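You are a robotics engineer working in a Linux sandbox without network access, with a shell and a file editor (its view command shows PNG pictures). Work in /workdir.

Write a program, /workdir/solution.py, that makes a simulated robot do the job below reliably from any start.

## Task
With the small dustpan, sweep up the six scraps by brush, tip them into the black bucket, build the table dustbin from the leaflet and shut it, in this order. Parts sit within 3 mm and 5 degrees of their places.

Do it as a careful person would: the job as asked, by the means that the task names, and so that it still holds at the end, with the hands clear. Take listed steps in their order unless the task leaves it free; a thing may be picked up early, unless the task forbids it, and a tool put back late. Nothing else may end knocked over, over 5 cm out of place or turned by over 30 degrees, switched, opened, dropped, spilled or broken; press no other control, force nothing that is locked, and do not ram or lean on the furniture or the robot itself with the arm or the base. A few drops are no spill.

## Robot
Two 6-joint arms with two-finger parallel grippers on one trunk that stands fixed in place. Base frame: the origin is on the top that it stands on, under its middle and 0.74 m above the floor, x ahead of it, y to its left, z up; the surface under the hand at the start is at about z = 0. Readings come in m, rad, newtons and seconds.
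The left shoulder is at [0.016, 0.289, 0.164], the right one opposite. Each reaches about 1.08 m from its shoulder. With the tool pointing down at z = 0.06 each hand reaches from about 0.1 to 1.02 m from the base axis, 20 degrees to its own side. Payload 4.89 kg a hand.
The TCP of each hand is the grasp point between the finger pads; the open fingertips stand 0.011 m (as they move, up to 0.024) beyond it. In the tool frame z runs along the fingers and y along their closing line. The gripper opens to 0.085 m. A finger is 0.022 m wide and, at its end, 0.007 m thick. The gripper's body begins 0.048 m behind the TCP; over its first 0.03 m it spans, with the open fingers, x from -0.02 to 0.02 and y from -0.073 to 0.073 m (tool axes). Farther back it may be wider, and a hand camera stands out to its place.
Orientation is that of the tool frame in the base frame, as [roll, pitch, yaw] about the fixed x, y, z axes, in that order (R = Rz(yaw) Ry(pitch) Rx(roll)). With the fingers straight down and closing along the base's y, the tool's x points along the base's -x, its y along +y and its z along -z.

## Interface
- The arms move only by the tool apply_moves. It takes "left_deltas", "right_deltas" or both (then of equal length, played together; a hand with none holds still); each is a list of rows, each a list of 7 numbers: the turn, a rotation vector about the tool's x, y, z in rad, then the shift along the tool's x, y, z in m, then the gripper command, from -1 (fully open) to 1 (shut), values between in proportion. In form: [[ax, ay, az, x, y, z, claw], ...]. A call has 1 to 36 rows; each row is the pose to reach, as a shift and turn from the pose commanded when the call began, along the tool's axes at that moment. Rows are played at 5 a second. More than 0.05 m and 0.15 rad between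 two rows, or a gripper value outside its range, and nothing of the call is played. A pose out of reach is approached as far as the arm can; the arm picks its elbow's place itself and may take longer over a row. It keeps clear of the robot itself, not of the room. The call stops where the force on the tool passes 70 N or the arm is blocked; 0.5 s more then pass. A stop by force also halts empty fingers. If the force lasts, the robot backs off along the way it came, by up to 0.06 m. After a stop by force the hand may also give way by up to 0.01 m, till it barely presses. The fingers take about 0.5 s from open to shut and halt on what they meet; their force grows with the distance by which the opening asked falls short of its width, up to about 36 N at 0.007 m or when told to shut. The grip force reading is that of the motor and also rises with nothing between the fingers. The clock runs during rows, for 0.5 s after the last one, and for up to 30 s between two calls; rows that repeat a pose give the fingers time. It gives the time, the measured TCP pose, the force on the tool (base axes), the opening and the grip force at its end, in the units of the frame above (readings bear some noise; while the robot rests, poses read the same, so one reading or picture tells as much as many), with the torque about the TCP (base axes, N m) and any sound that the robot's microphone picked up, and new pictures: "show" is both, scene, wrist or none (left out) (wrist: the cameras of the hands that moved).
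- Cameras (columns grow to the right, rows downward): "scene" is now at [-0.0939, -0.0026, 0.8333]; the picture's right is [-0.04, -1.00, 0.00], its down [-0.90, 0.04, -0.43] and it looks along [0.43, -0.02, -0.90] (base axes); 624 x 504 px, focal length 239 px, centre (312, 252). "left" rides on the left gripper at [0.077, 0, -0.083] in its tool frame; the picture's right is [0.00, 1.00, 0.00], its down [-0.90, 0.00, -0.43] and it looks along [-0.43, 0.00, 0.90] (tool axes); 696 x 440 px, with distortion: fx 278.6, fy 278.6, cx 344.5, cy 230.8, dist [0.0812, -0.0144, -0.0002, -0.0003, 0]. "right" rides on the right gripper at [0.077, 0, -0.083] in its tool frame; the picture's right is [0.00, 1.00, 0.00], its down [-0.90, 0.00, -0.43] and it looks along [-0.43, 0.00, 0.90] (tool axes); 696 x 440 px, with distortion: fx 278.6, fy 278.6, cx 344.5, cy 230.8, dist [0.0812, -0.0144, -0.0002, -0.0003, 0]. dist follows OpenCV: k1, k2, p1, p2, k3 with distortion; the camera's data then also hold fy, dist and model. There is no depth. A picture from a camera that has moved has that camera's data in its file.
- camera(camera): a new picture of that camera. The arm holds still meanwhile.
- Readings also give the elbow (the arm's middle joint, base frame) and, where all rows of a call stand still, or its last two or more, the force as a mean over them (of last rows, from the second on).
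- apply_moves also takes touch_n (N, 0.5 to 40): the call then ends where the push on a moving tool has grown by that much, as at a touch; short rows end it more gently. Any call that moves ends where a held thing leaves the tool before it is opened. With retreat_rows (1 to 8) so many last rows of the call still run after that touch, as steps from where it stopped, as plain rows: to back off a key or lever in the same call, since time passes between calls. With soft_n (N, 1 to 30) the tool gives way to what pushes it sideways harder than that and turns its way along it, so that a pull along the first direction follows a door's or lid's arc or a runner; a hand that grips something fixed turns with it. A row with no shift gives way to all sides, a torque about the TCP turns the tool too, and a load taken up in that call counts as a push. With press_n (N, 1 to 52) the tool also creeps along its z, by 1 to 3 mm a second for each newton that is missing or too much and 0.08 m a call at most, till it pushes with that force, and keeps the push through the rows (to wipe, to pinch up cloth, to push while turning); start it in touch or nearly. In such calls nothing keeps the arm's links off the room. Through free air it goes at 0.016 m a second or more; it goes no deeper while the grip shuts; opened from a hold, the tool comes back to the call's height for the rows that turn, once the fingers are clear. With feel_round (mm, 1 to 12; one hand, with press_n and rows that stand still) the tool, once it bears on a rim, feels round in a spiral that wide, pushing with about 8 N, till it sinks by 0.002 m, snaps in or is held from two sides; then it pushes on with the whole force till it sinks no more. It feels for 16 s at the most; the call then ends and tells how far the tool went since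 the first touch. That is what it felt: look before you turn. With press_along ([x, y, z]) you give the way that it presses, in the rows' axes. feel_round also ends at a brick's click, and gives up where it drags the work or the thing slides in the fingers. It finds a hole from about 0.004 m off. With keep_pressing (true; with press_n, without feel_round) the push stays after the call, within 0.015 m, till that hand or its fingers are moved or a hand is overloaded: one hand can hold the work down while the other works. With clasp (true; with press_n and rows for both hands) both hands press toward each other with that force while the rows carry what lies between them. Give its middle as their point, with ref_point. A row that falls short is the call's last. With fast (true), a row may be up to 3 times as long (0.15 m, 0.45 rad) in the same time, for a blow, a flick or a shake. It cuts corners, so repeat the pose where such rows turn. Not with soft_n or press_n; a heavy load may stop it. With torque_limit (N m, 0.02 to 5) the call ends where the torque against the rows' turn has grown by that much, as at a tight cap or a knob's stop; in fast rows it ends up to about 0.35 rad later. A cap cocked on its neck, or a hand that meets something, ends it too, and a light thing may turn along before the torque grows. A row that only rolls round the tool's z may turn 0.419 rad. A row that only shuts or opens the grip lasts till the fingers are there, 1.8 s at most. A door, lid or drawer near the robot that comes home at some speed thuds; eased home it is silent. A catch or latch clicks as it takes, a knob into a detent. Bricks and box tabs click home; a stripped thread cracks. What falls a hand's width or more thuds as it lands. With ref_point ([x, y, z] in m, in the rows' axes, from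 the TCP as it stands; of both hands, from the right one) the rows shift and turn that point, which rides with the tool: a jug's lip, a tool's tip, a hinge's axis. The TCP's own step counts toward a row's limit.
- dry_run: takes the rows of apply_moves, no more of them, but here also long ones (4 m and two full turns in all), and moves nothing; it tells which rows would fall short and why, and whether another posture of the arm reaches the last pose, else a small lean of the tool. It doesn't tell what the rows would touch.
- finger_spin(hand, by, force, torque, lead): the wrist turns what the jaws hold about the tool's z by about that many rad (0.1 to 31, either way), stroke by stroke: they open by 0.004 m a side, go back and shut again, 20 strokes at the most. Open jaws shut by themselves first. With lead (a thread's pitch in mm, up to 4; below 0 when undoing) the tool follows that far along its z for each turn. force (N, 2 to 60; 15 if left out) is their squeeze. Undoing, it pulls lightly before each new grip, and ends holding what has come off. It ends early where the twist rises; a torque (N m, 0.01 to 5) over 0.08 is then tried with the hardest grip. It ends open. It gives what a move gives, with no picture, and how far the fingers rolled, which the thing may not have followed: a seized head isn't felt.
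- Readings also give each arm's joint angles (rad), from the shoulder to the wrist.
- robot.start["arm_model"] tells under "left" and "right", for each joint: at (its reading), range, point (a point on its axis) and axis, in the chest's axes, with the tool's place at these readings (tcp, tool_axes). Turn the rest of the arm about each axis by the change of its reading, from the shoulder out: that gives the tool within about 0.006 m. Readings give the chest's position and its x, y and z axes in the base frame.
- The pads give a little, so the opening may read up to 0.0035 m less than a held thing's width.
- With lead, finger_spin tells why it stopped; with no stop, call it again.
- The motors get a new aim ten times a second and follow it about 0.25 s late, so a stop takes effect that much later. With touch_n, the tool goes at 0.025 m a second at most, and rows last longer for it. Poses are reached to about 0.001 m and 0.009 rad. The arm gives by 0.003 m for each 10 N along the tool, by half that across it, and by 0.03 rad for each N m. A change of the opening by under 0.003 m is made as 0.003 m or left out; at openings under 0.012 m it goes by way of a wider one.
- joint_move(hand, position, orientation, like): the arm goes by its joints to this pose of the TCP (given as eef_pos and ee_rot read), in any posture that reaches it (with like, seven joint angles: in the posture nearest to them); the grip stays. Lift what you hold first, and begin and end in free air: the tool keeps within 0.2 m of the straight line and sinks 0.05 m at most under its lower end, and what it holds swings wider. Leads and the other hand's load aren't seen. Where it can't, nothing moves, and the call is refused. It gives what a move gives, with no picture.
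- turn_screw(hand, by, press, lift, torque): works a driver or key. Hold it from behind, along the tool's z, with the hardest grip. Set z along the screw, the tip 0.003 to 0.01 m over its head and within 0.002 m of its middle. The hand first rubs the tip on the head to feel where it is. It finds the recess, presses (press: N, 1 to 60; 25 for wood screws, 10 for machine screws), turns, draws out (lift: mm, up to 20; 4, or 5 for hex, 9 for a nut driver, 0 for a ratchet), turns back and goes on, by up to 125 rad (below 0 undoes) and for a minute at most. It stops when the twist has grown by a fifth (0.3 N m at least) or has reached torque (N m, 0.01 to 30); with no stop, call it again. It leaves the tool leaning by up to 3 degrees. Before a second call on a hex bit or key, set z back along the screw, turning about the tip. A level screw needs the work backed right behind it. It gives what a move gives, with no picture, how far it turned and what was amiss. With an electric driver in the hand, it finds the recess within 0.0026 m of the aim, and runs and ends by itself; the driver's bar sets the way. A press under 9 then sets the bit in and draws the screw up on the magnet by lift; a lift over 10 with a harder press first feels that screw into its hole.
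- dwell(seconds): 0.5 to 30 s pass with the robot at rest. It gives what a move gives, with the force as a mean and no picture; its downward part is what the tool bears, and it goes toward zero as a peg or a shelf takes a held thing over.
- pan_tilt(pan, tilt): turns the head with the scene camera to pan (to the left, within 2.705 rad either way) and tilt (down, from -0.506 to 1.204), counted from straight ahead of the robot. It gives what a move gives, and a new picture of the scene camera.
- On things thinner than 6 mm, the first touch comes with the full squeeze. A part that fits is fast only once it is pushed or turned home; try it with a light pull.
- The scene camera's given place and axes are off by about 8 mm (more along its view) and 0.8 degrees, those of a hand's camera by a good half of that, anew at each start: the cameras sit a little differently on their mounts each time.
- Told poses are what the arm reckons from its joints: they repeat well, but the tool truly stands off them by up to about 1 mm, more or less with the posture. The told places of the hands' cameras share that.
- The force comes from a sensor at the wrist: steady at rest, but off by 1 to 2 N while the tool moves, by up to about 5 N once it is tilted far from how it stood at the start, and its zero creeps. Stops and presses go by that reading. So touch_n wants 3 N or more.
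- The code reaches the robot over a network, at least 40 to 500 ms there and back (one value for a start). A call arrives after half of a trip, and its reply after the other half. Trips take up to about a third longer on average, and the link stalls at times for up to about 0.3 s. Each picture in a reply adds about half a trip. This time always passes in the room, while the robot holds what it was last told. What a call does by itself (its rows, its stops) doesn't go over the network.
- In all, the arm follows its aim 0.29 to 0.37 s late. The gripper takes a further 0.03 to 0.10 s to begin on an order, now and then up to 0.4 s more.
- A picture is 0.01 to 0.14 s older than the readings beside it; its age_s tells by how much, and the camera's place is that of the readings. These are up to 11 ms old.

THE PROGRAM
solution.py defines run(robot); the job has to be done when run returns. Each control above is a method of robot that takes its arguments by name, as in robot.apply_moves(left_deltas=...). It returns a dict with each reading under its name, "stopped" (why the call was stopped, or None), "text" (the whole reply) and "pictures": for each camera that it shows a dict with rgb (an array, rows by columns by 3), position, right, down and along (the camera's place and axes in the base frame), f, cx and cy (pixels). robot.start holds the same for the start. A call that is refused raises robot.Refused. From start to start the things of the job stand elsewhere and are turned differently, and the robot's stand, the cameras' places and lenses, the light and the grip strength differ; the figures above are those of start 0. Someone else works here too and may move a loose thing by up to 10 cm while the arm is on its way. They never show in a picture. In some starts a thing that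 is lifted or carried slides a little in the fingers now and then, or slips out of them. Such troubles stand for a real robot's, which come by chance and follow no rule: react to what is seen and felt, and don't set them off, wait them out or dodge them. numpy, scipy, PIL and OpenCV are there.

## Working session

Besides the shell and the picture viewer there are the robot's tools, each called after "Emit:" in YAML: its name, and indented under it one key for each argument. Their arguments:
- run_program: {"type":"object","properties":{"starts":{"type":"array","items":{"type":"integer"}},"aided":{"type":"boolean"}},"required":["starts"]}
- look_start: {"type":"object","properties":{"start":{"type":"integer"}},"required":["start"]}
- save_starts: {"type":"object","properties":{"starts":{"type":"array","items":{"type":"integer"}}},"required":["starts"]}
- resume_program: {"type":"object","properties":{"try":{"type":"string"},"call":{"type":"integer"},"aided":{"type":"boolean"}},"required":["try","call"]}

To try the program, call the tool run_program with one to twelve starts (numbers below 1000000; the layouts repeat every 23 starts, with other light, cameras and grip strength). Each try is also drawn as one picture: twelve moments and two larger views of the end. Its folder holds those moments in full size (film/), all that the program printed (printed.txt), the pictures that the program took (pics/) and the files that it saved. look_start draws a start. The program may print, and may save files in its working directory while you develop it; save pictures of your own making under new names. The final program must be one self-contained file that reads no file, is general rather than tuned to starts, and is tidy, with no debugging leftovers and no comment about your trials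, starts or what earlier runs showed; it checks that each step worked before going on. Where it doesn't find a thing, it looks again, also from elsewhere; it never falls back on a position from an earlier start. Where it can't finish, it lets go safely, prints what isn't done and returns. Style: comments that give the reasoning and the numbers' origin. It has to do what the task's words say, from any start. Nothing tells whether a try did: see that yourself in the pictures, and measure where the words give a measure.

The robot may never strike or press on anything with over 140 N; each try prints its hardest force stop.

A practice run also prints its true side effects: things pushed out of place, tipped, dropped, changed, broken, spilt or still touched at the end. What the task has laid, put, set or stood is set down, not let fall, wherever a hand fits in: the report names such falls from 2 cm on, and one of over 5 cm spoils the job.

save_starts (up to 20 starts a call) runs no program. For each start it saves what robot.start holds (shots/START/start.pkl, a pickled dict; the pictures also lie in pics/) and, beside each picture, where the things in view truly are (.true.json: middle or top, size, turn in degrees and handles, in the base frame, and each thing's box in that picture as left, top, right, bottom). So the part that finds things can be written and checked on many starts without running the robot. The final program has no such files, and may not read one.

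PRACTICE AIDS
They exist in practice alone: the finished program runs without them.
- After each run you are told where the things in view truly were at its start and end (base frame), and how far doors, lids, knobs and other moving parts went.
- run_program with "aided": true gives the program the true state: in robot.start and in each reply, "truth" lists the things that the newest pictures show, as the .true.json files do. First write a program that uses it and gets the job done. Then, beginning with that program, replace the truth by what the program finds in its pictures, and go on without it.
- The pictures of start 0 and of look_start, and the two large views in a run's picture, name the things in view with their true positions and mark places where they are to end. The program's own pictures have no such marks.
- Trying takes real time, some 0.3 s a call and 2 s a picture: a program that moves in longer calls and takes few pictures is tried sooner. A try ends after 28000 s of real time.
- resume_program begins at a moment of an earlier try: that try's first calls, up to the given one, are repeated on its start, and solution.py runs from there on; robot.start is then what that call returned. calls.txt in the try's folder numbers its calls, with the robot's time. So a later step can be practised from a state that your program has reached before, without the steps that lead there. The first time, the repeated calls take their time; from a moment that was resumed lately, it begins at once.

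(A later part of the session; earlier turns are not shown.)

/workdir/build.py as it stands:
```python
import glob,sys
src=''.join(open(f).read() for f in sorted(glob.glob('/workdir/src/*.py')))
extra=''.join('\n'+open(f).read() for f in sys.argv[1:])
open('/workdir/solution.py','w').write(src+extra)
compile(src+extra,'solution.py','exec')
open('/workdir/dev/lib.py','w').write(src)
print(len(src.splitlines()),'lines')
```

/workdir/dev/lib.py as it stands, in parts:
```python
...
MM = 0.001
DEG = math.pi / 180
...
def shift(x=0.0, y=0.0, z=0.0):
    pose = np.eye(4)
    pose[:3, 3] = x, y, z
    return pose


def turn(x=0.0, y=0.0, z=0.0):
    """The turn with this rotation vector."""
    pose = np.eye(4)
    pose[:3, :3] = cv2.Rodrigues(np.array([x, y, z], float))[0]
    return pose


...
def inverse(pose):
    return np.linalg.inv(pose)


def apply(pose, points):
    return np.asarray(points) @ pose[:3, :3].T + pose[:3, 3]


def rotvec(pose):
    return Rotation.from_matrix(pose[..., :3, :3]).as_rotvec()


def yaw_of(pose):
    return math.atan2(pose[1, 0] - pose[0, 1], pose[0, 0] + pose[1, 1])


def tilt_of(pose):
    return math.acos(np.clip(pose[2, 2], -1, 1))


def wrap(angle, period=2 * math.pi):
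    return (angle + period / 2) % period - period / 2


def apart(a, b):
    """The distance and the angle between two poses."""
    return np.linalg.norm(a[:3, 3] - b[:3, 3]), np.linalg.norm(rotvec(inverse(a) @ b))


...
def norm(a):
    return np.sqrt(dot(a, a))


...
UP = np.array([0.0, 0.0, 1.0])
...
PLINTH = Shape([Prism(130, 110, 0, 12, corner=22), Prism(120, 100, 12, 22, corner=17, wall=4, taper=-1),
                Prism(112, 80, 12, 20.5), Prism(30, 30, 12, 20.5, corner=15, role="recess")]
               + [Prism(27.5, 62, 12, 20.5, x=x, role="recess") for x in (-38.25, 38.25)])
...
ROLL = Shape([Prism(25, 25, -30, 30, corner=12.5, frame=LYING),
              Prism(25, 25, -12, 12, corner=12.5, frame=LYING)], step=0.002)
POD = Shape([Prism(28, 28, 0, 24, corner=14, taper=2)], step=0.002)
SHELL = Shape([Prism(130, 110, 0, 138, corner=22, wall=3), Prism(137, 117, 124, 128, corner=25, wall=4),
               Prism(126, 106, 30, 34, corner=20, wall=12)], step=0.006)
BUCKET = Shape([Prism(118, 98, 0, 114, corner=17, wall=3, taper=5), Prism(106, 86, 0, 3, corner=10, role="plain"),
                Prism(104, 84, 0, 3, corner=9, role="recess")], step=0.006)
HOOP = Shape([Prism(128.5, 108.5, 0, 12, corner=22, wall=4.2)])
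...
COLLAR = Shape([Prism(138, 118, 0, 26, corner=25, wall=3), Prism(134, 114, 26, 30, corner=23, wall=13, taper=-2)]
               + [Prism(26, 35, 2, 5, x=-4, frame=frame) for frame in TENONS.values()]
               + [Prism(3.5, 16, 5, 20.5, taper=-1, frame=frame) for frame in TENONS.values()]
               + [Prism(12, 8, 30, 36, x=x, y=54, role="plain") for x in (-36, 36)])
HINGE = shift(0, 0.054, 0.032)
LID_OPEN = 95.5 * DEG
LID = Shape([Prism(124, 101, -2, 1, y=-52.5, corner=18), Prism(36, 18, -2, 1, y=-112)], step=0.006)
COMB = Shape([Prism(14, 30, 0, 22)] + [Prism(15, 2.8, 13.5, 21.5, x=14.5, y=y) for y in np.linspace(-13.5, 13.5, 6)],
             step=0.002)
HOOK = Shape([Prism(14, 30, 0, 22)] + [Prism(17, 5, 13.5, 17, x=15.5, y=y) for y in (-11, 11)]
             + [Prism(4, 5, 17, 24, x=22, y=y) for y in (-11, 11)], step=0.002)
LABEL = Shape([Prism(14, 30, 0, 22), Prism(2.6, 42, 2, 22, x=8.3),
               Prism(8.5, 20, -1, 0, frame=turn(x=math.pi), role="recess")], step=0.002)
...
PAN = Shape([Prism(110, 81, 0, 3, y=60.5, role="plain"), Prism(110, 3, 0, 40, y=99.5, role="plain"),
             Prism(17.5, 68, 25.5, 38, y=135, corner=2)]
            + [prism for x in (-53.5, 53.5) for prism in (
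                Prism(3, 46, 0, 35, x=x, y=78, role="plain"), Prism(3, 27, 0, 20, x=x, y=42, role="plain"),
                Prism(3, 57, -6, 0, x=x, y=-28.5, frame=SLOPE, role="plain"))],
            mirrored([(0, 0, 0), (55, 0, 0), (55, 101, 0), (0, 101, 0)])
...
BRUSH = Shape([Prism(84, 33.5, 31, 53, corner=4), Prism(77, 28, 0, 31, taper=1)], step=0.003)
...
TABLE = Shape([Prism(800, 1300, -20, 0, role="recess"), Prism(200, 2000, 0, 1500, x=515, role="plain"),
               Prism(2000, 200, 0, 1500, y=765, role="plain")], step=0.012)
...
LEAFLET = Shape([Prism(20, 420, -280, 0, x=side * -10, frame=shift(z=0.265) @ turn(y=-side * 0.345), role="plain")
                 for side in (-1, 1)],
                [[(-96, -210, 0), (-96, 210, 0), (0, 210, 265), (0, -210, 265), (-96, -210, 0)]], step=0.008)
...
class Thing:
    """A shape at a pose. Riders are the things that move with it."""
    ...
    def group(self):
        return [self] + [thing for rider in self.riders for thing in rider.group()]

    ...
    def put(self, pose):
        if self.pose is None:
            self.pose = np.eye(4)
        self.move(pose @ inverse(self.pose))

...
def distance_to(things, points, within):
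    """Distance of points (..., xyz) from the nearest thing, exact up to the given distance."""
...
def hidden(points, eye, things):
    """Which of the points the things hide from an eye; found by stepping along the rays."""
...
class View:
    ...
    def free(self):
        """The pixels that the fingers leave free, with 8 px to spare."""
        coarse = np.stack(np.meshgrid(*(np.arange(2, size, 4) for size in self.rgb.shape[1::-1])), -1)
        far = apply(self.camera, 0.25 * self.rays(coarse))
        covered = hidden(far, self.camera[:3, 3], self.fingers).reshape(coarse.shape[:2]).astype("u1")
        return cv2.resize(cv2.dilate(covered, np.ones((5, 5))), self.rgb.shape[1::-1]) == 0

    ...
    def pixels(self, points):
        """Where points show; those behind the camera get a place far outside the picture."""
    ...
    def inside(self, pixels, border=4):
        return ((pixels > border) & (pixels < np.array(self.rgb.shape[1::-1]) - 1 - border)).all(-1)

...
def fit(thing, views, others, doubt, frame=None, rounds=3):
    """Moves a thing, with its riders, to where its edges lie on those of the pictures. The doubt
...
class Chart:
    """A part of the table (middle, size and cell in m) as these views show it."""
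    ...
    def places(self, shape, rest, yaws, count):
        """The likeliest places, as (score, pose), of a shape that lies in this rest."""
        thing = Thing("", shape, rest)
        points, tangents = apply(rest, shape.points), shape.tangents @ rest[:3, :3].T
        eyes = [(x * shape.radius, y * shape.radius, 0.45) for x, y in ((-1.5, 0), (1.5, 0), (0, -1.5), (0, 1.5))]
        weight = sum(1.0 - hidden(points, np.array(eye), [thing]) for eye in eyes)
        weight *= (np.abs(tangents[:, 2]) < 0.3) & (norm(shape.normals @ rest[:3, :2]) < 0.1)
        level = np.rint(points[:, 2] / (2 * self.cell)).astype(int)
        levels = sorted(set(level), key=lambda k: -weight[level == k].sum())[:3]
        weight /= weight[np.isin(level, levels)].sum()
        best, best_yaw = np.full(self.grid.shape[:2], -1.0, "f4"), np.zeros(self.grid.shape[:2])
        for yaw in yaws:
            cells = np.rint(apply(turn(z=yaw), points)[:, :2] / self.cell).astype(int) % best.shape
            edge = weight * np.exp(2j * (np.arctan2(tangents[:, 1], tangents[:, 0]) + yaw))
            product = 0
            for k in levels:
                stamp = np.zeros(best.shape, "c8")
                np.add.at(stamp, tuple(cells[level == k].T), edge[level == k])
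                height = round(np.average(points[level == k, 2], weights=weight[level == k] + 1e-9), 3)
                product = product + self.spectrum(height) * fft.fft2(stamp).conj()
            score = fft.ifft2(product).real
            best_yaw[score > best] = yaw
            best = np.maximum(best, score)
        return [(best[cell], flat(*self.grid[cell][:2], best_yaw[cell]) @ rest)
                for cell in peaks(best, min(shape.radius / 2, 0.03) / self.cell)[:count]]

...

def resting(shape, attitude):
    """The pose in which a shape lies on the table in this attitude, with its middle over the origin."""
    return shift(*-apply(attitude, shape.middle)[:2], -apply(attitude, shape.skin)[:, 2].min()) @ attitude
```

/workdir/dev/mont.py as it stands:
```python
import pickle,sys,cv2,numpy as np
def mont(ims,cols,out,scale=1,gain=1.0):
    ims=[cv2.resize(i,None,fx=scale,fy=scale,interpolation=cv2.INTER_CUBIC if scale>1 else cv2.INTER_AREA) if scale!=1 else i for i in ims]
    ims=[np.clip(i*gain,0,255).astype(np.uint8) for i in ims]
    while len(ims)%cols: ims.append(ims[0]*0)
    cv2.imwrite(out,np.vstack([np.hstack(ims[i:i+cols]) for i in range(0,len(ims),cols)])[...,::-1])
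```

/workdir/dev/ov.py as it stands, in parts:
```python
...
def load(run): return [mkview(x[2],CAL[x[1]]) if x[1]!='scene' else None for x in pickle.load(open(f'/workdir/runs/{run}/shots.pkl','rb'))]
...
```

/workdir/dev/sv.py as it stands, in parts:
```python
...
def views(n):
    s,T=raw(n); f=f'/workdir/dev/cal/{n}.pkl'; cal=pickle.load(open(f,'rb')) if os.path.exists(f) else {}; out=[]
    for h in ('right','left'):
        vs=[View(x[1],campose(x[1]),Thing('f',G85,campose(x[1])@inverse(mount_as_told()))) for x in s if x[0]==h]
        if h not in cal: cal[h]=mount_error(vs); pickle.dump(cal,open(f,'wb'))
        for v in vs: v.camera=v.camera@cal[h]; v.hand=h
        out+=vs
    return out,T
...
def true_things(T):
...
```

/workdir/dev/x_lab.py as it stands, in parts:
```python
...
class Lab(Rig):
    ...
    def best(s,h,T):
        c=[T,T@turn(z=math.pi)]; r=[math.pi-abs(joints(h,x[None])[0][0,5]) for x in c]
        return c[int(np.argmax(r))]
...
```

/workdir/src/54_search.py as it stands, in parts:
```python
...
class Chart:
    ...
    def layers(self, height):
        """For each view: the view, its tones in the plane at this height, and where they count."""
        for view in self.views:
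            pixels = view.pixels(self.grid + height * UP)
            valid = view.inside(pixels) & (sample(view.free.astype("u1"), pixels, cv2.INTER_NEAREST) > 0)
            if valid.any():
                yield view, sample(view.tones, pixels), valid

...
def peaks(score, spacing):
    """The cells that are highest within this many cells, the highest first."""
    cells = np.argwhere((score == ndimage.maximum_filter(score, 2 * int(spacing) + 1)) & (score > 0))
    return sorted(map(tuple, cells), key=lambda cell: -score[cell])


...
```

```bash
cd /workdir && python3 - <<'EOF'
s=open('src/54_search.py').read()
s=s.replace("weight *= (np.abs(tangents[:, 2]) < 0.3) & (norm(shape.normals @ rest[:3, :2]) < 0.1)","weight *= (np.abs(tangents[:, 2]) < 0.3) & (np.abs(shape.normals @ rest[2, :3]) < 0.08)")
a=s.index('def resting')
s=s[:a]+'''def resting(shape, attitude):
    """The pose in which a shape lies on the table in this attitude, with its middle over the origin."""
    return shift(*-apply(attitude, shape.middle)[:2], -apply(attitude, shape.skin)[:, 2].min()) @ attitude


def clip_attitudes(shape):
    """A clip can lie on either side, or on any long face of the hull round its profile."""
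    corners = cv2.convexHull(np.concatenate([shape.skin, shape.points])[:, ::2].astype("f4") / MM)[:, 0]
    corners = cv2.approxPolyDP(corners, 1.0, True)[:, 0]
    faces = [b - a for a, b in zip(corners, np.roll(corners, -1, 0)) if norm(b - a) > 9]
    return [turn(y=math.atan2(z, x)) for x, z in faces] + [turn(x=side * math.pi / 2) for side in (-1, 1)]


class Kind:
    """How to find a kind of thing: its attitudes on the table, the turn about its z after which
    it looks the same, and for the small ones the tint, counted from that of the table."""

    def __init__(self, shape, period, attitudes=(np.eye(4),), tint=None):
        self.shape, self.period, self.tint = shape, period * DEG, tint
        self.rests = [resting(shape, attitude) for attitude in attitudes]


# In the order in which they are looked for: the plainest first, which then claim their places.
KINDS = {"shell": Kind(SHELL, 180), "bucket": Kind(BUCKET, 180), "hoop": Kind(HOOP, 180), "plinth": Kind(PLINTH, 180),
         "collar": Kind(COLLAR, 360), "pan": Kind(PAN, 360), "brush": Kind(BRUSH, 180),
         "roll": Kind(ROLL, 180, tint=(-0.45, -0.11)), "pod": Kind(POD, 5, tint=(0.09, 0.64)),
         "comb": Kind(COMB, 360, clip_attitudes(COMB), (0.43, 0.72)),
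         "hook": Kind(HOOK, 360, clip_attitudes(HOOK), (-0.53, -0.77)),
         "label": Kind(LABEL, 360, clip_attitudes(LABEL), (0.8, 0.4))}


def best_views(views, point, count=6):
    """The nearest views that show a point."""
    showing = [view for view in views if view.inside(view.pixels(point), 15)
               and view.free[tuple(view.pixels(point).astype(int)[::-1])]]
    return sorted(showing, key=lambda view: norm(view.camera[:3, 3] - point))[:count]


def locate(thing, chart, others):
    """Puts a thing where it suits the chart's views best. Returns the share of its edges that
    were met there, and how much lower that is for the next best, different pose."""
    kind, candidates = KINDS[thing.name], []

    def vacant(point):
        return all(norm(other.middle()[:2] - point[:2]) > min(0.4 * other.shape.radius, 0.035) for other in others)

    if kind.tint:
        spots = [spot for spot in chart.spots(kind.tint, 8) if vacant(spot)]
        if not spots:
            return 0.0, 0.0
        chart = Chart(best_views(chart.views, spots[0]), spots[0][:2], 0.09, 0.0015)
    sectors = np.array_split(np.arange(0, kind.period - 1e-6, (10 if kind.tint else 5) * DEG),
                             math.ceil(kind.period / (60 * DEG if kind.tint else math.pi)))
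    for rest, yaws in itertools.product(kind.rests, sectors):
        places = chart.places(kind.shape, rest, yaws, 1 if kind.tint else 8)
        candidates += [place for place in places if vacant(apply(place[1], kind.shape.middle))][:2]
    fits = []
    for _, pose in sorted(candidates, key=lambda place: -place[0])[:16]:
        thing.put(pose)
        share, _ = fit(thing, best_views(chart.views, thing.middle()), others, (0.003, 0.003, 0, 0, 0, 0.1))
        fits.append((share, thing.pose.copy()))
    if not fits:
        return 0.0, 0.0
    share, pose = max(fits, key=lambda entry: entry[0])
    rivals = [rival for rival, other in fits if not same_place(thing.name, pose, other, 0.012, 0.4)]
    # It may lean on something; that is believed only if it suits the pictures clearly better.
    thing.put(pose)
    leaning, _ = fit(thing, best_views(chart.views, thing.middle()), others, (0.004, 0.004, 0.003, 0.06, 0.06, 0.05), rounds=4)
    if leaning < share + 0.08:
        thing.put(pose)
        leaning = share
    return leaning, leaning - max(rivals, default=0.0)


def same_place(name, a, b, distance, angle):
    """Whether two poses of a kind of thing are alike, its symmetry allowed for."""
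    middle, period, between = KINDS[name].shape.middle, KINDS[name].period, inverse(a) @ b
    return (norm(apply(a, middle) - apply(b, middle)) < distance
            and max(tilt_of(between), abs(wrap(yaw_of(between), period))) < angle)


'''
open('src/54_search.py','w').write(s)
EOF
python3 build.py
cat > dev/s2.py <<'EOF'
from sv import *
for n in map(int,sys.argv[1:]):
    vs,T=views(n); th=true_things(T); t0=time.time()
    ch=Chart(vs,(0.3,0),(1.1,1.8),0.003); out=[]; found=[]
    s,p=ch.places(TABLE,np.eye(4),np.arange(-6,6.1,0.5)*DEG,1)[0]; table=Thing('table',TABLE,p)
    s,p=ch.places(LEAFLET,np.eye(4),np.arange(-15,15.1,1)*DEG,1)[0]; found.append(Thing('leaflet',LEAFLET,p))
    for name in ('shell','bucket','hoop','plinth','collar','pan','brush','roll','roll','pod','comb','hook','label'):
        t=Thing(name,KINDS[name].shape,np.eye(4))
        if name=='collar': t.riders=[Thing('lid',LID,HINGE@turn(x=-LID_OPEN))]
        q,m=locate(t,ch,found); found+=t.group()
        tt=min([x for x in th if x.name==name],key=lambda x:norm(x.middle()-t.middle())); d,a=apart(tt.pose,t.pose)
        out.append(f"{name[:3]} {q*100:.0f}+{m*100:.0f}"+(f" !!{d*1000:.0f}mm {a/DEG:.0f}deg t{tt.tilt}/{tilt_of(t.pose)/DEG:.0f}" if not same_place(name,tt.pose,t.pose,0.004,0.08) else ''))
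    pickle.dump([(t.name,t.pose) for t in found+[table]],open(f'dev/cal/w{n}.pkl','wb'))
    print(n,round(time.time()-t0),*out,sep='|',flush=True)
EOF
export OMP_NUM_THREADS=1; python3 -c "
import sys;sys.path.insert(0,'dev')
from lib import *
for k in ('comb','hook','label'): print([(np.round(rotvec(r)/DEG).tolist(),round(r[2,3],4)) for r in KINDS[k].rests])"; (python3 dev/s2.py $(seq 0 11) > /tmp/a.txt 2>&1 &  python3 dev/s2.py $(seq 12 22) > /tmp/b.txt 2>&1; wait); cat /tmp/a.txt /tmp/b.txt
```

```text
894 lines
[([0.0, 179.0, 0.0], np.float64(0.0221)), ([-0.0, -90.0, -0.0], np.float64(0.007)), ([0.0, 0.0, 0.0], np.float64(0.0)), ([0.0, 42.0, 0.0], np.float64(0.0047)), ([-90.0, -0.0, -0.0], np.float64(0.015)), ([90.0, 0.0, 0.0], np.float64(0.015))]
[([-0.0, -176.0, -0.0], np.float64(0.0224)), ([-0.0, -90.0, -0.0], np.float64(0.007)), ([0.0, 0.0, 0.0], np.float64(0.0)), ([0.0, 38.0, 0.0], np.float64(0.0044)), ([0.0, 90.0, 0.0], np.float64(0.0155)), ([-90.0, -0.0, -0.0], np.float64(0.015)), ([90.0, 0.0, 0.0], np.float64(0.015))]
[([0.0, 180.0, 0.0], np.float64(0.022)), ([-0.0, -90.0, -0.0], np.float64(0.007)), ([0.0, 0.0, 0.0], np.float64(0.0)), ([0.0, 90.0, 0.0], np.float64(0.0096)), ([-90.0, -0.0, -0.0], np.float64(0.0158)), ([90.0, 0.0, 0.0], np.float64(0.0158))]
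0|18|she 57+36|buc 70+60|hoo 70+17|pli 62+33|col 47+10|pan 54+28|bru 60+35|rol 51+37|rol 58+35|pod 80+80|com 75+18|hoo 60+9|lab 69+7
1|19|she 59+37|buc 57+34|hoo 67+13|pli 62+36|col 45+12|pan 61+29|bru 67+25|rol 63+43|rol 65+32|pod 76+76|com 56+12 !!6mm 42deg t43/42|hoo 65+15|lab 66+7
2|17|she 54+27|buc 51+14|hoo 71+14|pli 64+39|col 39+6|pan 69+35|bru 57+22|rol 58+33|rol 65+44|pod 70+70|com 79+15|hoo 64+17|lab 78+9
3|17|she 63+30|buc 73+46|hoo 71+35|pli 58+28|col 46+4|pan 55+20|bru 61+17|rol 66+41|rol 53+9 !!3mm 174deg t0/0|pod 76+76|com 45+1 !!26mm 90deg t0/90|hoo 64+12|lab 62+6
4|16|she 49+32|buc 61+41|hoo 66+18|pli 58+35|col 51+17|pan 30+2 !!654mm 163deg t0/0|bru 62+36 !!5mm 180deg t0/6|rol 48+25|rol 55+31|pod 84+84|com 65+13 !!9mm 174deg t0/93|hoo 84+8 !!22mm 180deg t0/176|lab 71+6
5|16|she 67+39|buc 72+38|hoo 78+19|pli 70+31|col 63+17|pan 57+25|bru 63+42|rol 66+47|rol 60+35|pod 77+77|com 77+7|hoo 69+16|lab 77+8
6|17|she 61+32|buc 79+54|hoo 72+9|pli 66+32|col 58+13|pan 56+25|bru 65+23|rol 64+38|rol 65+38|pod 76+76|com 73+18|hoo 58+0 !!22mm 180deg t0/176|lab 63+4
7|17|she 55+34|buc 64+47|hoo 63+15|pli 57+32|col 46+9|pan 56+26|bru 61+39|rol 56+48|rol 51+21|pod 72+72|com 55+1 !!10mm 180deg t0/90|hoo 52+5|lab 60+3
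8|17|she 54+29|buc 48+23|hoo 70+14|pli 64+37|col 44+6|pan 54+25|bru 54+16|rol 61+38|rol 65+42|pod 74+74|com 72+18|hoo 67+20|lab 72+9
9|18|she 53+28|buc 54+24|hoo 70+21|pli 65+38|col 50+13|pan 63+31|bru 58+36|rol 56+38|rol 57+26|pod 81+81|com 73+8|hoo 69+19|lab 65+4
10|18|she 49+27|buc 58+35|hoo 67+15|pli 58+29|col 45+8|pan 61+31|bru 58+28|rol 56+33|rol 54+26|pod 77+77|com 64+29 !!22mm 178deg t0/175|hoo 62+15|lab 61+7
11|17|she 62+39|buc 70+46|hoo 83+23|pli 65+34|col 48+6|pan 53+19 !!7mm 1deg t0/0|bru 69+44|rol 69+42|rol 69+51|pod 82+82|com 75+15|hoo 67+21|lab 78+23
12|19|she 63+41|buc 66+60|hoo 76+22|pli 61+31|col 46+9|pan 64+30|bru 51+17|rol 64+34|rol 62+41|pod 82+82|com 76+20|hoo 66+13|lab 64+6
13|18|she 61+33|buc 66+47|hoo 76+22|pli 66+37|col 41+9|pan 51+20 !!6mm 1deg t0/0|bru 59+20|rol 56+34|rol 54+37|pod 79+79|com 68+6|hoo 64+11|lab 67+7
14|17|she 60+28|buc 67+45|hoo 70+20|pli 55+18|col 53+15|pan 52+11|bru 51+19|rol 51+33|rol 54+44|pod 74+74|com 69+15|hoo 53+10|lab 62+6
15|17|she 63+35 !!10mm 6deg t6/6|buc 72+47|hoo 67+9|pli 64+31|col 56+19 !!6mm 2deg t0/2|pan 61+28|bru 66+37|rol 57+39|rol 60+38|pod 76+76|com 75+13|hoo 71+14|lab 66+6
16|17|she 61+38|buc 80+59|hoo 67+11|pli 67+40|col 48+8|pan 67+33|bru 55+26|rol 65+47|rol 66+43|pod 79+79|com 71+9|hoo 70+18|lab 73+11
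17|16|she 67+38|buc 77+49|hoo 83+25|pli 69+43|col 52+16|pan 56+21 !!5mm 0deg t0/0|bru 66+36|rol 57+30|rol 67+42|pod 83+83|com 70+14|hoo 63+15|lab 73+8
18|17|she 68+41|buc 79+51|hoo 81+24|pli 62+39|col 51+11|pan 57+26|bru 67+35|rol 55+34|rol 59+35|pod 75+75|com 67+11|hoo 59+15|lab 67+4
19|17|she 53+31|buc 72+62|hoo 71+17|pli 60+27|col 53+18|pan 60+30|bru 64+28|rol 57+33|rol 54+30|pod 83+83|com 52+4 !!42mm 162deg t0/42|hoo 57+14|lab 65+10
20|18|she 56+28|buc 66+34|hoo 66+12|pli 67+40|col 50+12|pan 69+31|bru 53+24|rol 65+48|rol 65+46|pod 77+77|com 70+13|hoo 64+6|lab 69+12
21|17|she 63+38|buc 71+51|hoo 74+17|pli 69+38|col 60+21|pan 66+35|bru 66+36|rol 65+51|rol 66+38|pod 88+88|com 78+16|hoo 59+4|lab 74+8
22|18|she 57+30|buc 67+38 !!7mm 2deg t0/1|hoo 72+16|pli 63+29|col 57+15 !!5mm 1deg t0/1|pan 65+33 !!5mm 0deg t0/0|bru 71+44|rol 68+34|rol 58+32|pod 78+78|com 79+14|hoo 70+12|lab 74+7
```

```bash
cd /workdir && python3 - <<'EOF'
s=open('src/54_search.py').read()
s=s.replace('''

GREY = ''','''
    def litter(self, things, height=0.006):
        """Where scraps lie, as (score, point), and which cells were seen at all. A scrap is a
        patch whose tint or grain is not that of the surface round it; shade changes neither."""
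        points = self.grid[::2, ::2].reshape(-1, 3) + height * UP
        clear = distance_to(things, points, 0.004) > 0.002
        scores = []
        for view, tones, valid in self.layers(height):
            open_sky = clear & valid[::2, ::2].ravel()
            for level in (0, 0.002 - height):
                open_sky[open_sky] = ~hidden(points[open_sky] + level * UP, view.camera[:3, 3], things)
            open_sky = open_sky.reshape(self.grid[::2, ::2].shape[:2]).astype("u1")
            valid &= cv2.resize(cv2.erode(open_sky, np.ones((3, 3))), valid.shape[::-1], interpolation=cv2.INTER_NEAREST) > 0

            def mean(values, weight, sigma):
                weight = weight.astype("f4")[..., None]
                total = cv2.GaussianBlur(np.dstack([values * weight, weight]), (0, 0), sigma / self.cell)
                return total[..., :-1] / (total[..., -1:] + 0.02 * (sigma < 0.01) + 1e-6)

            plain = valid
            for _ in range(3):
                stain = norm(mean(tones[..., 1:] - mean(tones[..., 1:], plain, 0.018), valid, 0.002))
                plain = valid & (stain < 0.04) | valid * 0.01
            grain = np.abs(mean(tones[..., :1] - mean(tones[..., :1], valid, 0.004), valid, 0.001))[..., 0]
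            score = mean(np.minimum(stain / 0.12 + grain / 0.3, 1)[..., None], valid, 0.003)[..., 0]
            scores.append(np.where(valid, score, np.nan))
        return scores


GREY = ''')
s=s.replace("plain = valid & (stain < 0.04) | valid * 0.01","plain = valid * np.where(stain < 0.04, 1, 0.01)")
s=s.replace("                return total[..., :-1] / (total[..., -1:] + 0.02 * (sigma < 0.01) + 1e-6)","                return total[..., :-1] / (total[..., -1:] + 1e-6)")
s=s.replace('''        return scores
''','''        count = np.isfinite(scores).sum(0)
        ranked = np.sort(np.nan_to_num(scores, nan=9.0), 0)
        score = np.take_along_axis(ranked, np.maximum(count - 1, 0)[None] // 2, 0)[0] * (count > 0)
        self.score = score
        score = ndimage.gaussian_filter(score, 0.002 / self.cell)
        return [(score[cell], self.grid[cell]) for cell in peaks(score, 0.01 / self.cell) if score[cell] > 0.2], count
''')
open('src/54_search.py','w').write(s)
EOF
python3 build.py
cat >> dev/sv.py <<'EOF'
def world(n):
    SH={'leaflet':LEAFLET,'table':TABLE,'lid':LID}
    return [Thing(k,SH[k] if k in SH else KINDS[k].shape,p) for k,p in pickle.load(open(f'/workdir/dev/cal/w{n}.pkl','rb'))]
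EOF
cat > dev/s3.py <<'EOF'
from sv import *
ims=[]
for n in map(int,sys.argv[1:]):
    vs,T=views(n); th=world(n); t0=time.time(); tab=th[-1]
    ch=Chart(vs,tab.pose[:2,3],(0.78,1.28),0.002); c,cnt=ch.litter(th)
    b=[t for t in th if t.name=='brush'][0].pose[:3,3]+[-0.17,0.09,0]
    print(n,round(time.time()-t0,1),[(round(float(s),2),np.round(p[:2],2).tolist()) if norm(p-b)>0.15 else round(float(s),2) for s,p in c[:11]],flush=True)
    ims.append(cv2.cvtColor((np.clip(ch.score[::-1,::-1]+0.15*(cnt[::-1,::-1]==0),0,1)*255).astype('u1'),cv2.COLOR_GRAY2RGB))
mont(ims[:6],3,f'pics/t{sys.argv[1]}.png')
EOF
export OMP_NUM_THREADS=1; (python3 dev/s3.py $(seq 0 11) > /tmp/a.txt 2>&1 &  python3 dev/s3.py $(seq 12 22) > /tmp/b.txt 2>&1; wait); cat /tmp/a.txt /tmp/b.txt | cut -c1-260
```

```text
926 lines
0 2.4 [(1.0, [-0.07000000029802322, 0.28999999165534973]), (1.0, [-0.07000000029802322, 0.28999999165534973]), (1.0, [-0.07000000029802322, 0.28999999165534973]), (1.0, [-0.07000000029802322, 0.30000001192092896]), (1.0, [-0.07000000029802322, 0.30000001192092
1 2.3 [(1.0, [-0.07000000029802322, 0.2800000011920929]), (1.0, [-0.07000000029802322, 0.2800000011920929]), (1.0, [-0.07000000029802322, 0.2800000011920929]), (1.0, [-0.07000000029802322, 0.2800000011920929]), (1.0, [-0.07000000029802322, 0.2800000011920929])
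2 2.4 [(1.0, [-0.07000000029802322, 0.2800000011920929]), (1.0, [-0.07000000029802322, 0.2800000011920929]), (1.0, [-0.07000000029802322, 0.2800000011920929]), (1.0, [-0.07000000029802322, 0.2800000011920929]), (1.0, [-0.07000000029802322, 0.2800000011920929])
3 2.3 [(1.0, [-0.07000000029802322, 0.2800000011920929]), (1.0, [-0.07000000029802322, 0.2800000011920929]), (1.0, [-0.07000000029802322, 0.2800000011920929]), (1.0, [-0.07000000029802322, 0.2800000011920929]), (1.0, [-0.07000000029802322, 0.28999999165534973]
4 2.4 [(1.0, [-0.10000000149011612, 0.2800000011920929]), (1.0, [-0.10000000149011612, 0.2800000011920929]), (1.0, [-0.10000000149011612, 0.2800000011920929]), (1.0, [-0.10000000149011612, 0.2800000011920929]), (1.0, [-0.10000000149011612, 0.2800000011920929])
5 2.4 [(1.0, [-0.07000000029802322, 0.2800000011920929]), (1.0, [-0.07000000029802322, 0.28999999165534973]), (1.0, [-0.07000000029802322, 0.28999999165534973]), (1.0, [-0.07000000029802322, 0.28999999165534973]), (1.0, [-0.07000000029802322, 0.289999991655349
6 2.4 [(1.0, [-0.07000000029802322, 0.27000001072883606]), (1.0, [-0.07000000029802322, 0.2800000011920929]), (1.0, [-0.07000000029802322, 0.2800000011920929]), (1.0, [-0.07000000029802322, 0.2800000011920929]), (1.0, [-0.07000000029802322, 0.2800000011920929]
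7 2.5 [(1.0, [-0.07000000029802322, 0.2800000011920929]), (1.0, [-0.07000000029802322, 0.2800000011920929]), (1.0, [-0.07000000029802322, 0.2800000011920929]), (1.0, [-0.07000000029802322, 0.2800000011920929]), (1.0, [-0.07000000029802322, 0.28999999165534973]
8 2.4 [(1.0, [-0.07000000029802322, 0.2800000011920929]), (1.0, [-0.07000000029802322, 0.2800000011920929]), (1.0, [-0.07000000029802322, 0.2800000011920929]), (1.0, [-0.07000000029802322, 0.2800000011920929]), (1.0, [-0.07000000029802322, 0.2800000011920929])
9 2.3 [(1.0, [-0.07000000029802322, 0.27000001072883606]), (1.0, [-0.07000000029802322, 0.2800000011920929]), (1.0, [-0.07000000029802322, 0.2800000011920929]), (1.0, [-0.07000000029802322, 0.2800000011920929]), (1.0, [-0.07000000029802322, 0.2800000011920929]
10 2.4 [(1.0, [-0.07000000029802322, 0.2800000011920929]), (1.0, [-0.07000000029802322, 0.2800000011920929]), (1.0, [-0.07000000029802322, 0.2800000011920929]), (1.0, [-0.07000000029802322, 0.2800000011920929]), (1.0, [-0.07000000029802322, 0.2800000011920929]
11 2.4 [(1.0, [-0.07000000029802322, 0.2800000011920929]), (1.0, [-0.07000000029802322, 0.2800000011920929]), (1.0, [-0.07000000029802322, 0.2800000011920929]), (1.0, [-0.07000000029802322, 0.2800000011920929]), (1.0, [-0.07000000029802322, 0.2800000011920929]
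12 2.4 [(1.0, [-0.07000000029802322, 0.2800000011920929]), (1.0, [-0.07000000029802322, 0.2800000011920929]), (1.0, [-0.07000000029802322, 0.2800000011920929]), (1.0, [-0.07000000029802322, 0.2800000011920929]), (1.0, [-0.07000000029802322, 0.28999999165534973
13 2.3 [(1.0, [-0.07000000029802322, 0.27000001072883606]), (1.0, [-0.07000000029802322, 0.27000001072883606]), (1.0, [-0.07000000029802322, 0.2800000011920929]), (1.0, [-0.07000000029802322, 0.2800000011920929]), (1.0, [-0.07000000029802322, 0.280000001192092
14 2.4 [(1.0, [-0.07000000029802322, 0.2800000011920929]), (1.0, [-0.07000000029802322, 0.2800000011920929]), (1.0, [-0.07000000029802322, 0.28999999165534973]), (1.0, [-0.07000000029802322, 0.28999999165534973]), (1.0, [-0.07000000029802322, 0.289999991655349
15 2.3 [(1.0, [-0.07000000029802322, 0.2800000011920929]), (1.0, [-0.07000000029802322, 0.2800000011920929]), (1.0, [-0.07000000029802322, 0.2800000011920929]), (1.0, [-0.07000000029802322, 0.2800000011920929]), (1.0, [-0.07000000029802322, 0.2800000011920929]
16 2.4 [(1.0, [-0.07000000029802322, 0.27000001072883606]), (1.0, [-0.07000000029802322, 0.2800000011920929]), (1.0, [-0.07000000029802322, 0.2800000011920929]), (1.0, [-0.07000000029802322, 0.2800000011920929]), (1.0, [-0.07000000029802322, 0.2800000011920929
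17 2.4 [(1.0, [-0.07000000029802322, 0.27000001072883606]), (1.0, [-0.07000000029802322, 0.27000001072883606]), (1.0, [-0.07000000029802322, 0.2800000011920929]), (1.0, [-0.07000000029802322, 0.2800000011920929]), (1.0, [-0.07000000029802322, 0.280000001192092
18 2.4 [(1.0, [-0.07000000029802322, 0.27000001072883606]), (1.0, [-0.07000000029802322, 0.27000001072883606]), (1.0, [-0.07000000029802322, 0.27000001072883606]), (1.0, [-0.07000000029802322, 0.2800000011920929]), (1.0, [-0.07000000029802322, 0.28000000119209
19 2.5 [(1.0, [-0.07000000029802322, 0.2800000011920929]), (1.0, [-0.07000000029802322, 0.2800000011920929]), (1.0, [-0.07000000029802322, 0.2800000011920929]), (1.0, [-0.07000000029802322, 0.2800000011920929]), (1.0, [-0.07000000029802322, 0.28999999165534973
20 2.4 [(1.0, [-0.07000000029802322, 0.2800000011920929]), (1.0, [-0.07000000029802322, 0.2800000011920929]), (1.0, [-0.07000000029802322, 0.2800000011920929]), (1.0, [-0.07000000029802322, 0.2800000011920929]), (1.0, [-0.07000000029802322, 0.2800000011920929]
21 2.3 [(1.0, [-0.07000000029802322, 0.28999999165534973]), (1.0, [-0.07000000029802322, 0.28999999165534973]), (1.0, [-0.07000000029802322, 0.28999999165534973]), (1.0, [-0.07000000029802322, 0.28999999165534973]), (1.0, [-0.07000000029802322, 0.2899999916553
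22 2.3 [(1.0, [-0.07000000029802322, 0.2800000011920929]), (1.0, [-0.07000000029802322, 0.2800000011920929]), (1.0, [-0.07000000029802322, 0.2800000011920929]), (1.0, [-0.07000000029802322, 0.2800000011920929]), (1.0, [-0.07000000029802322, 0.2800000011920929]
```

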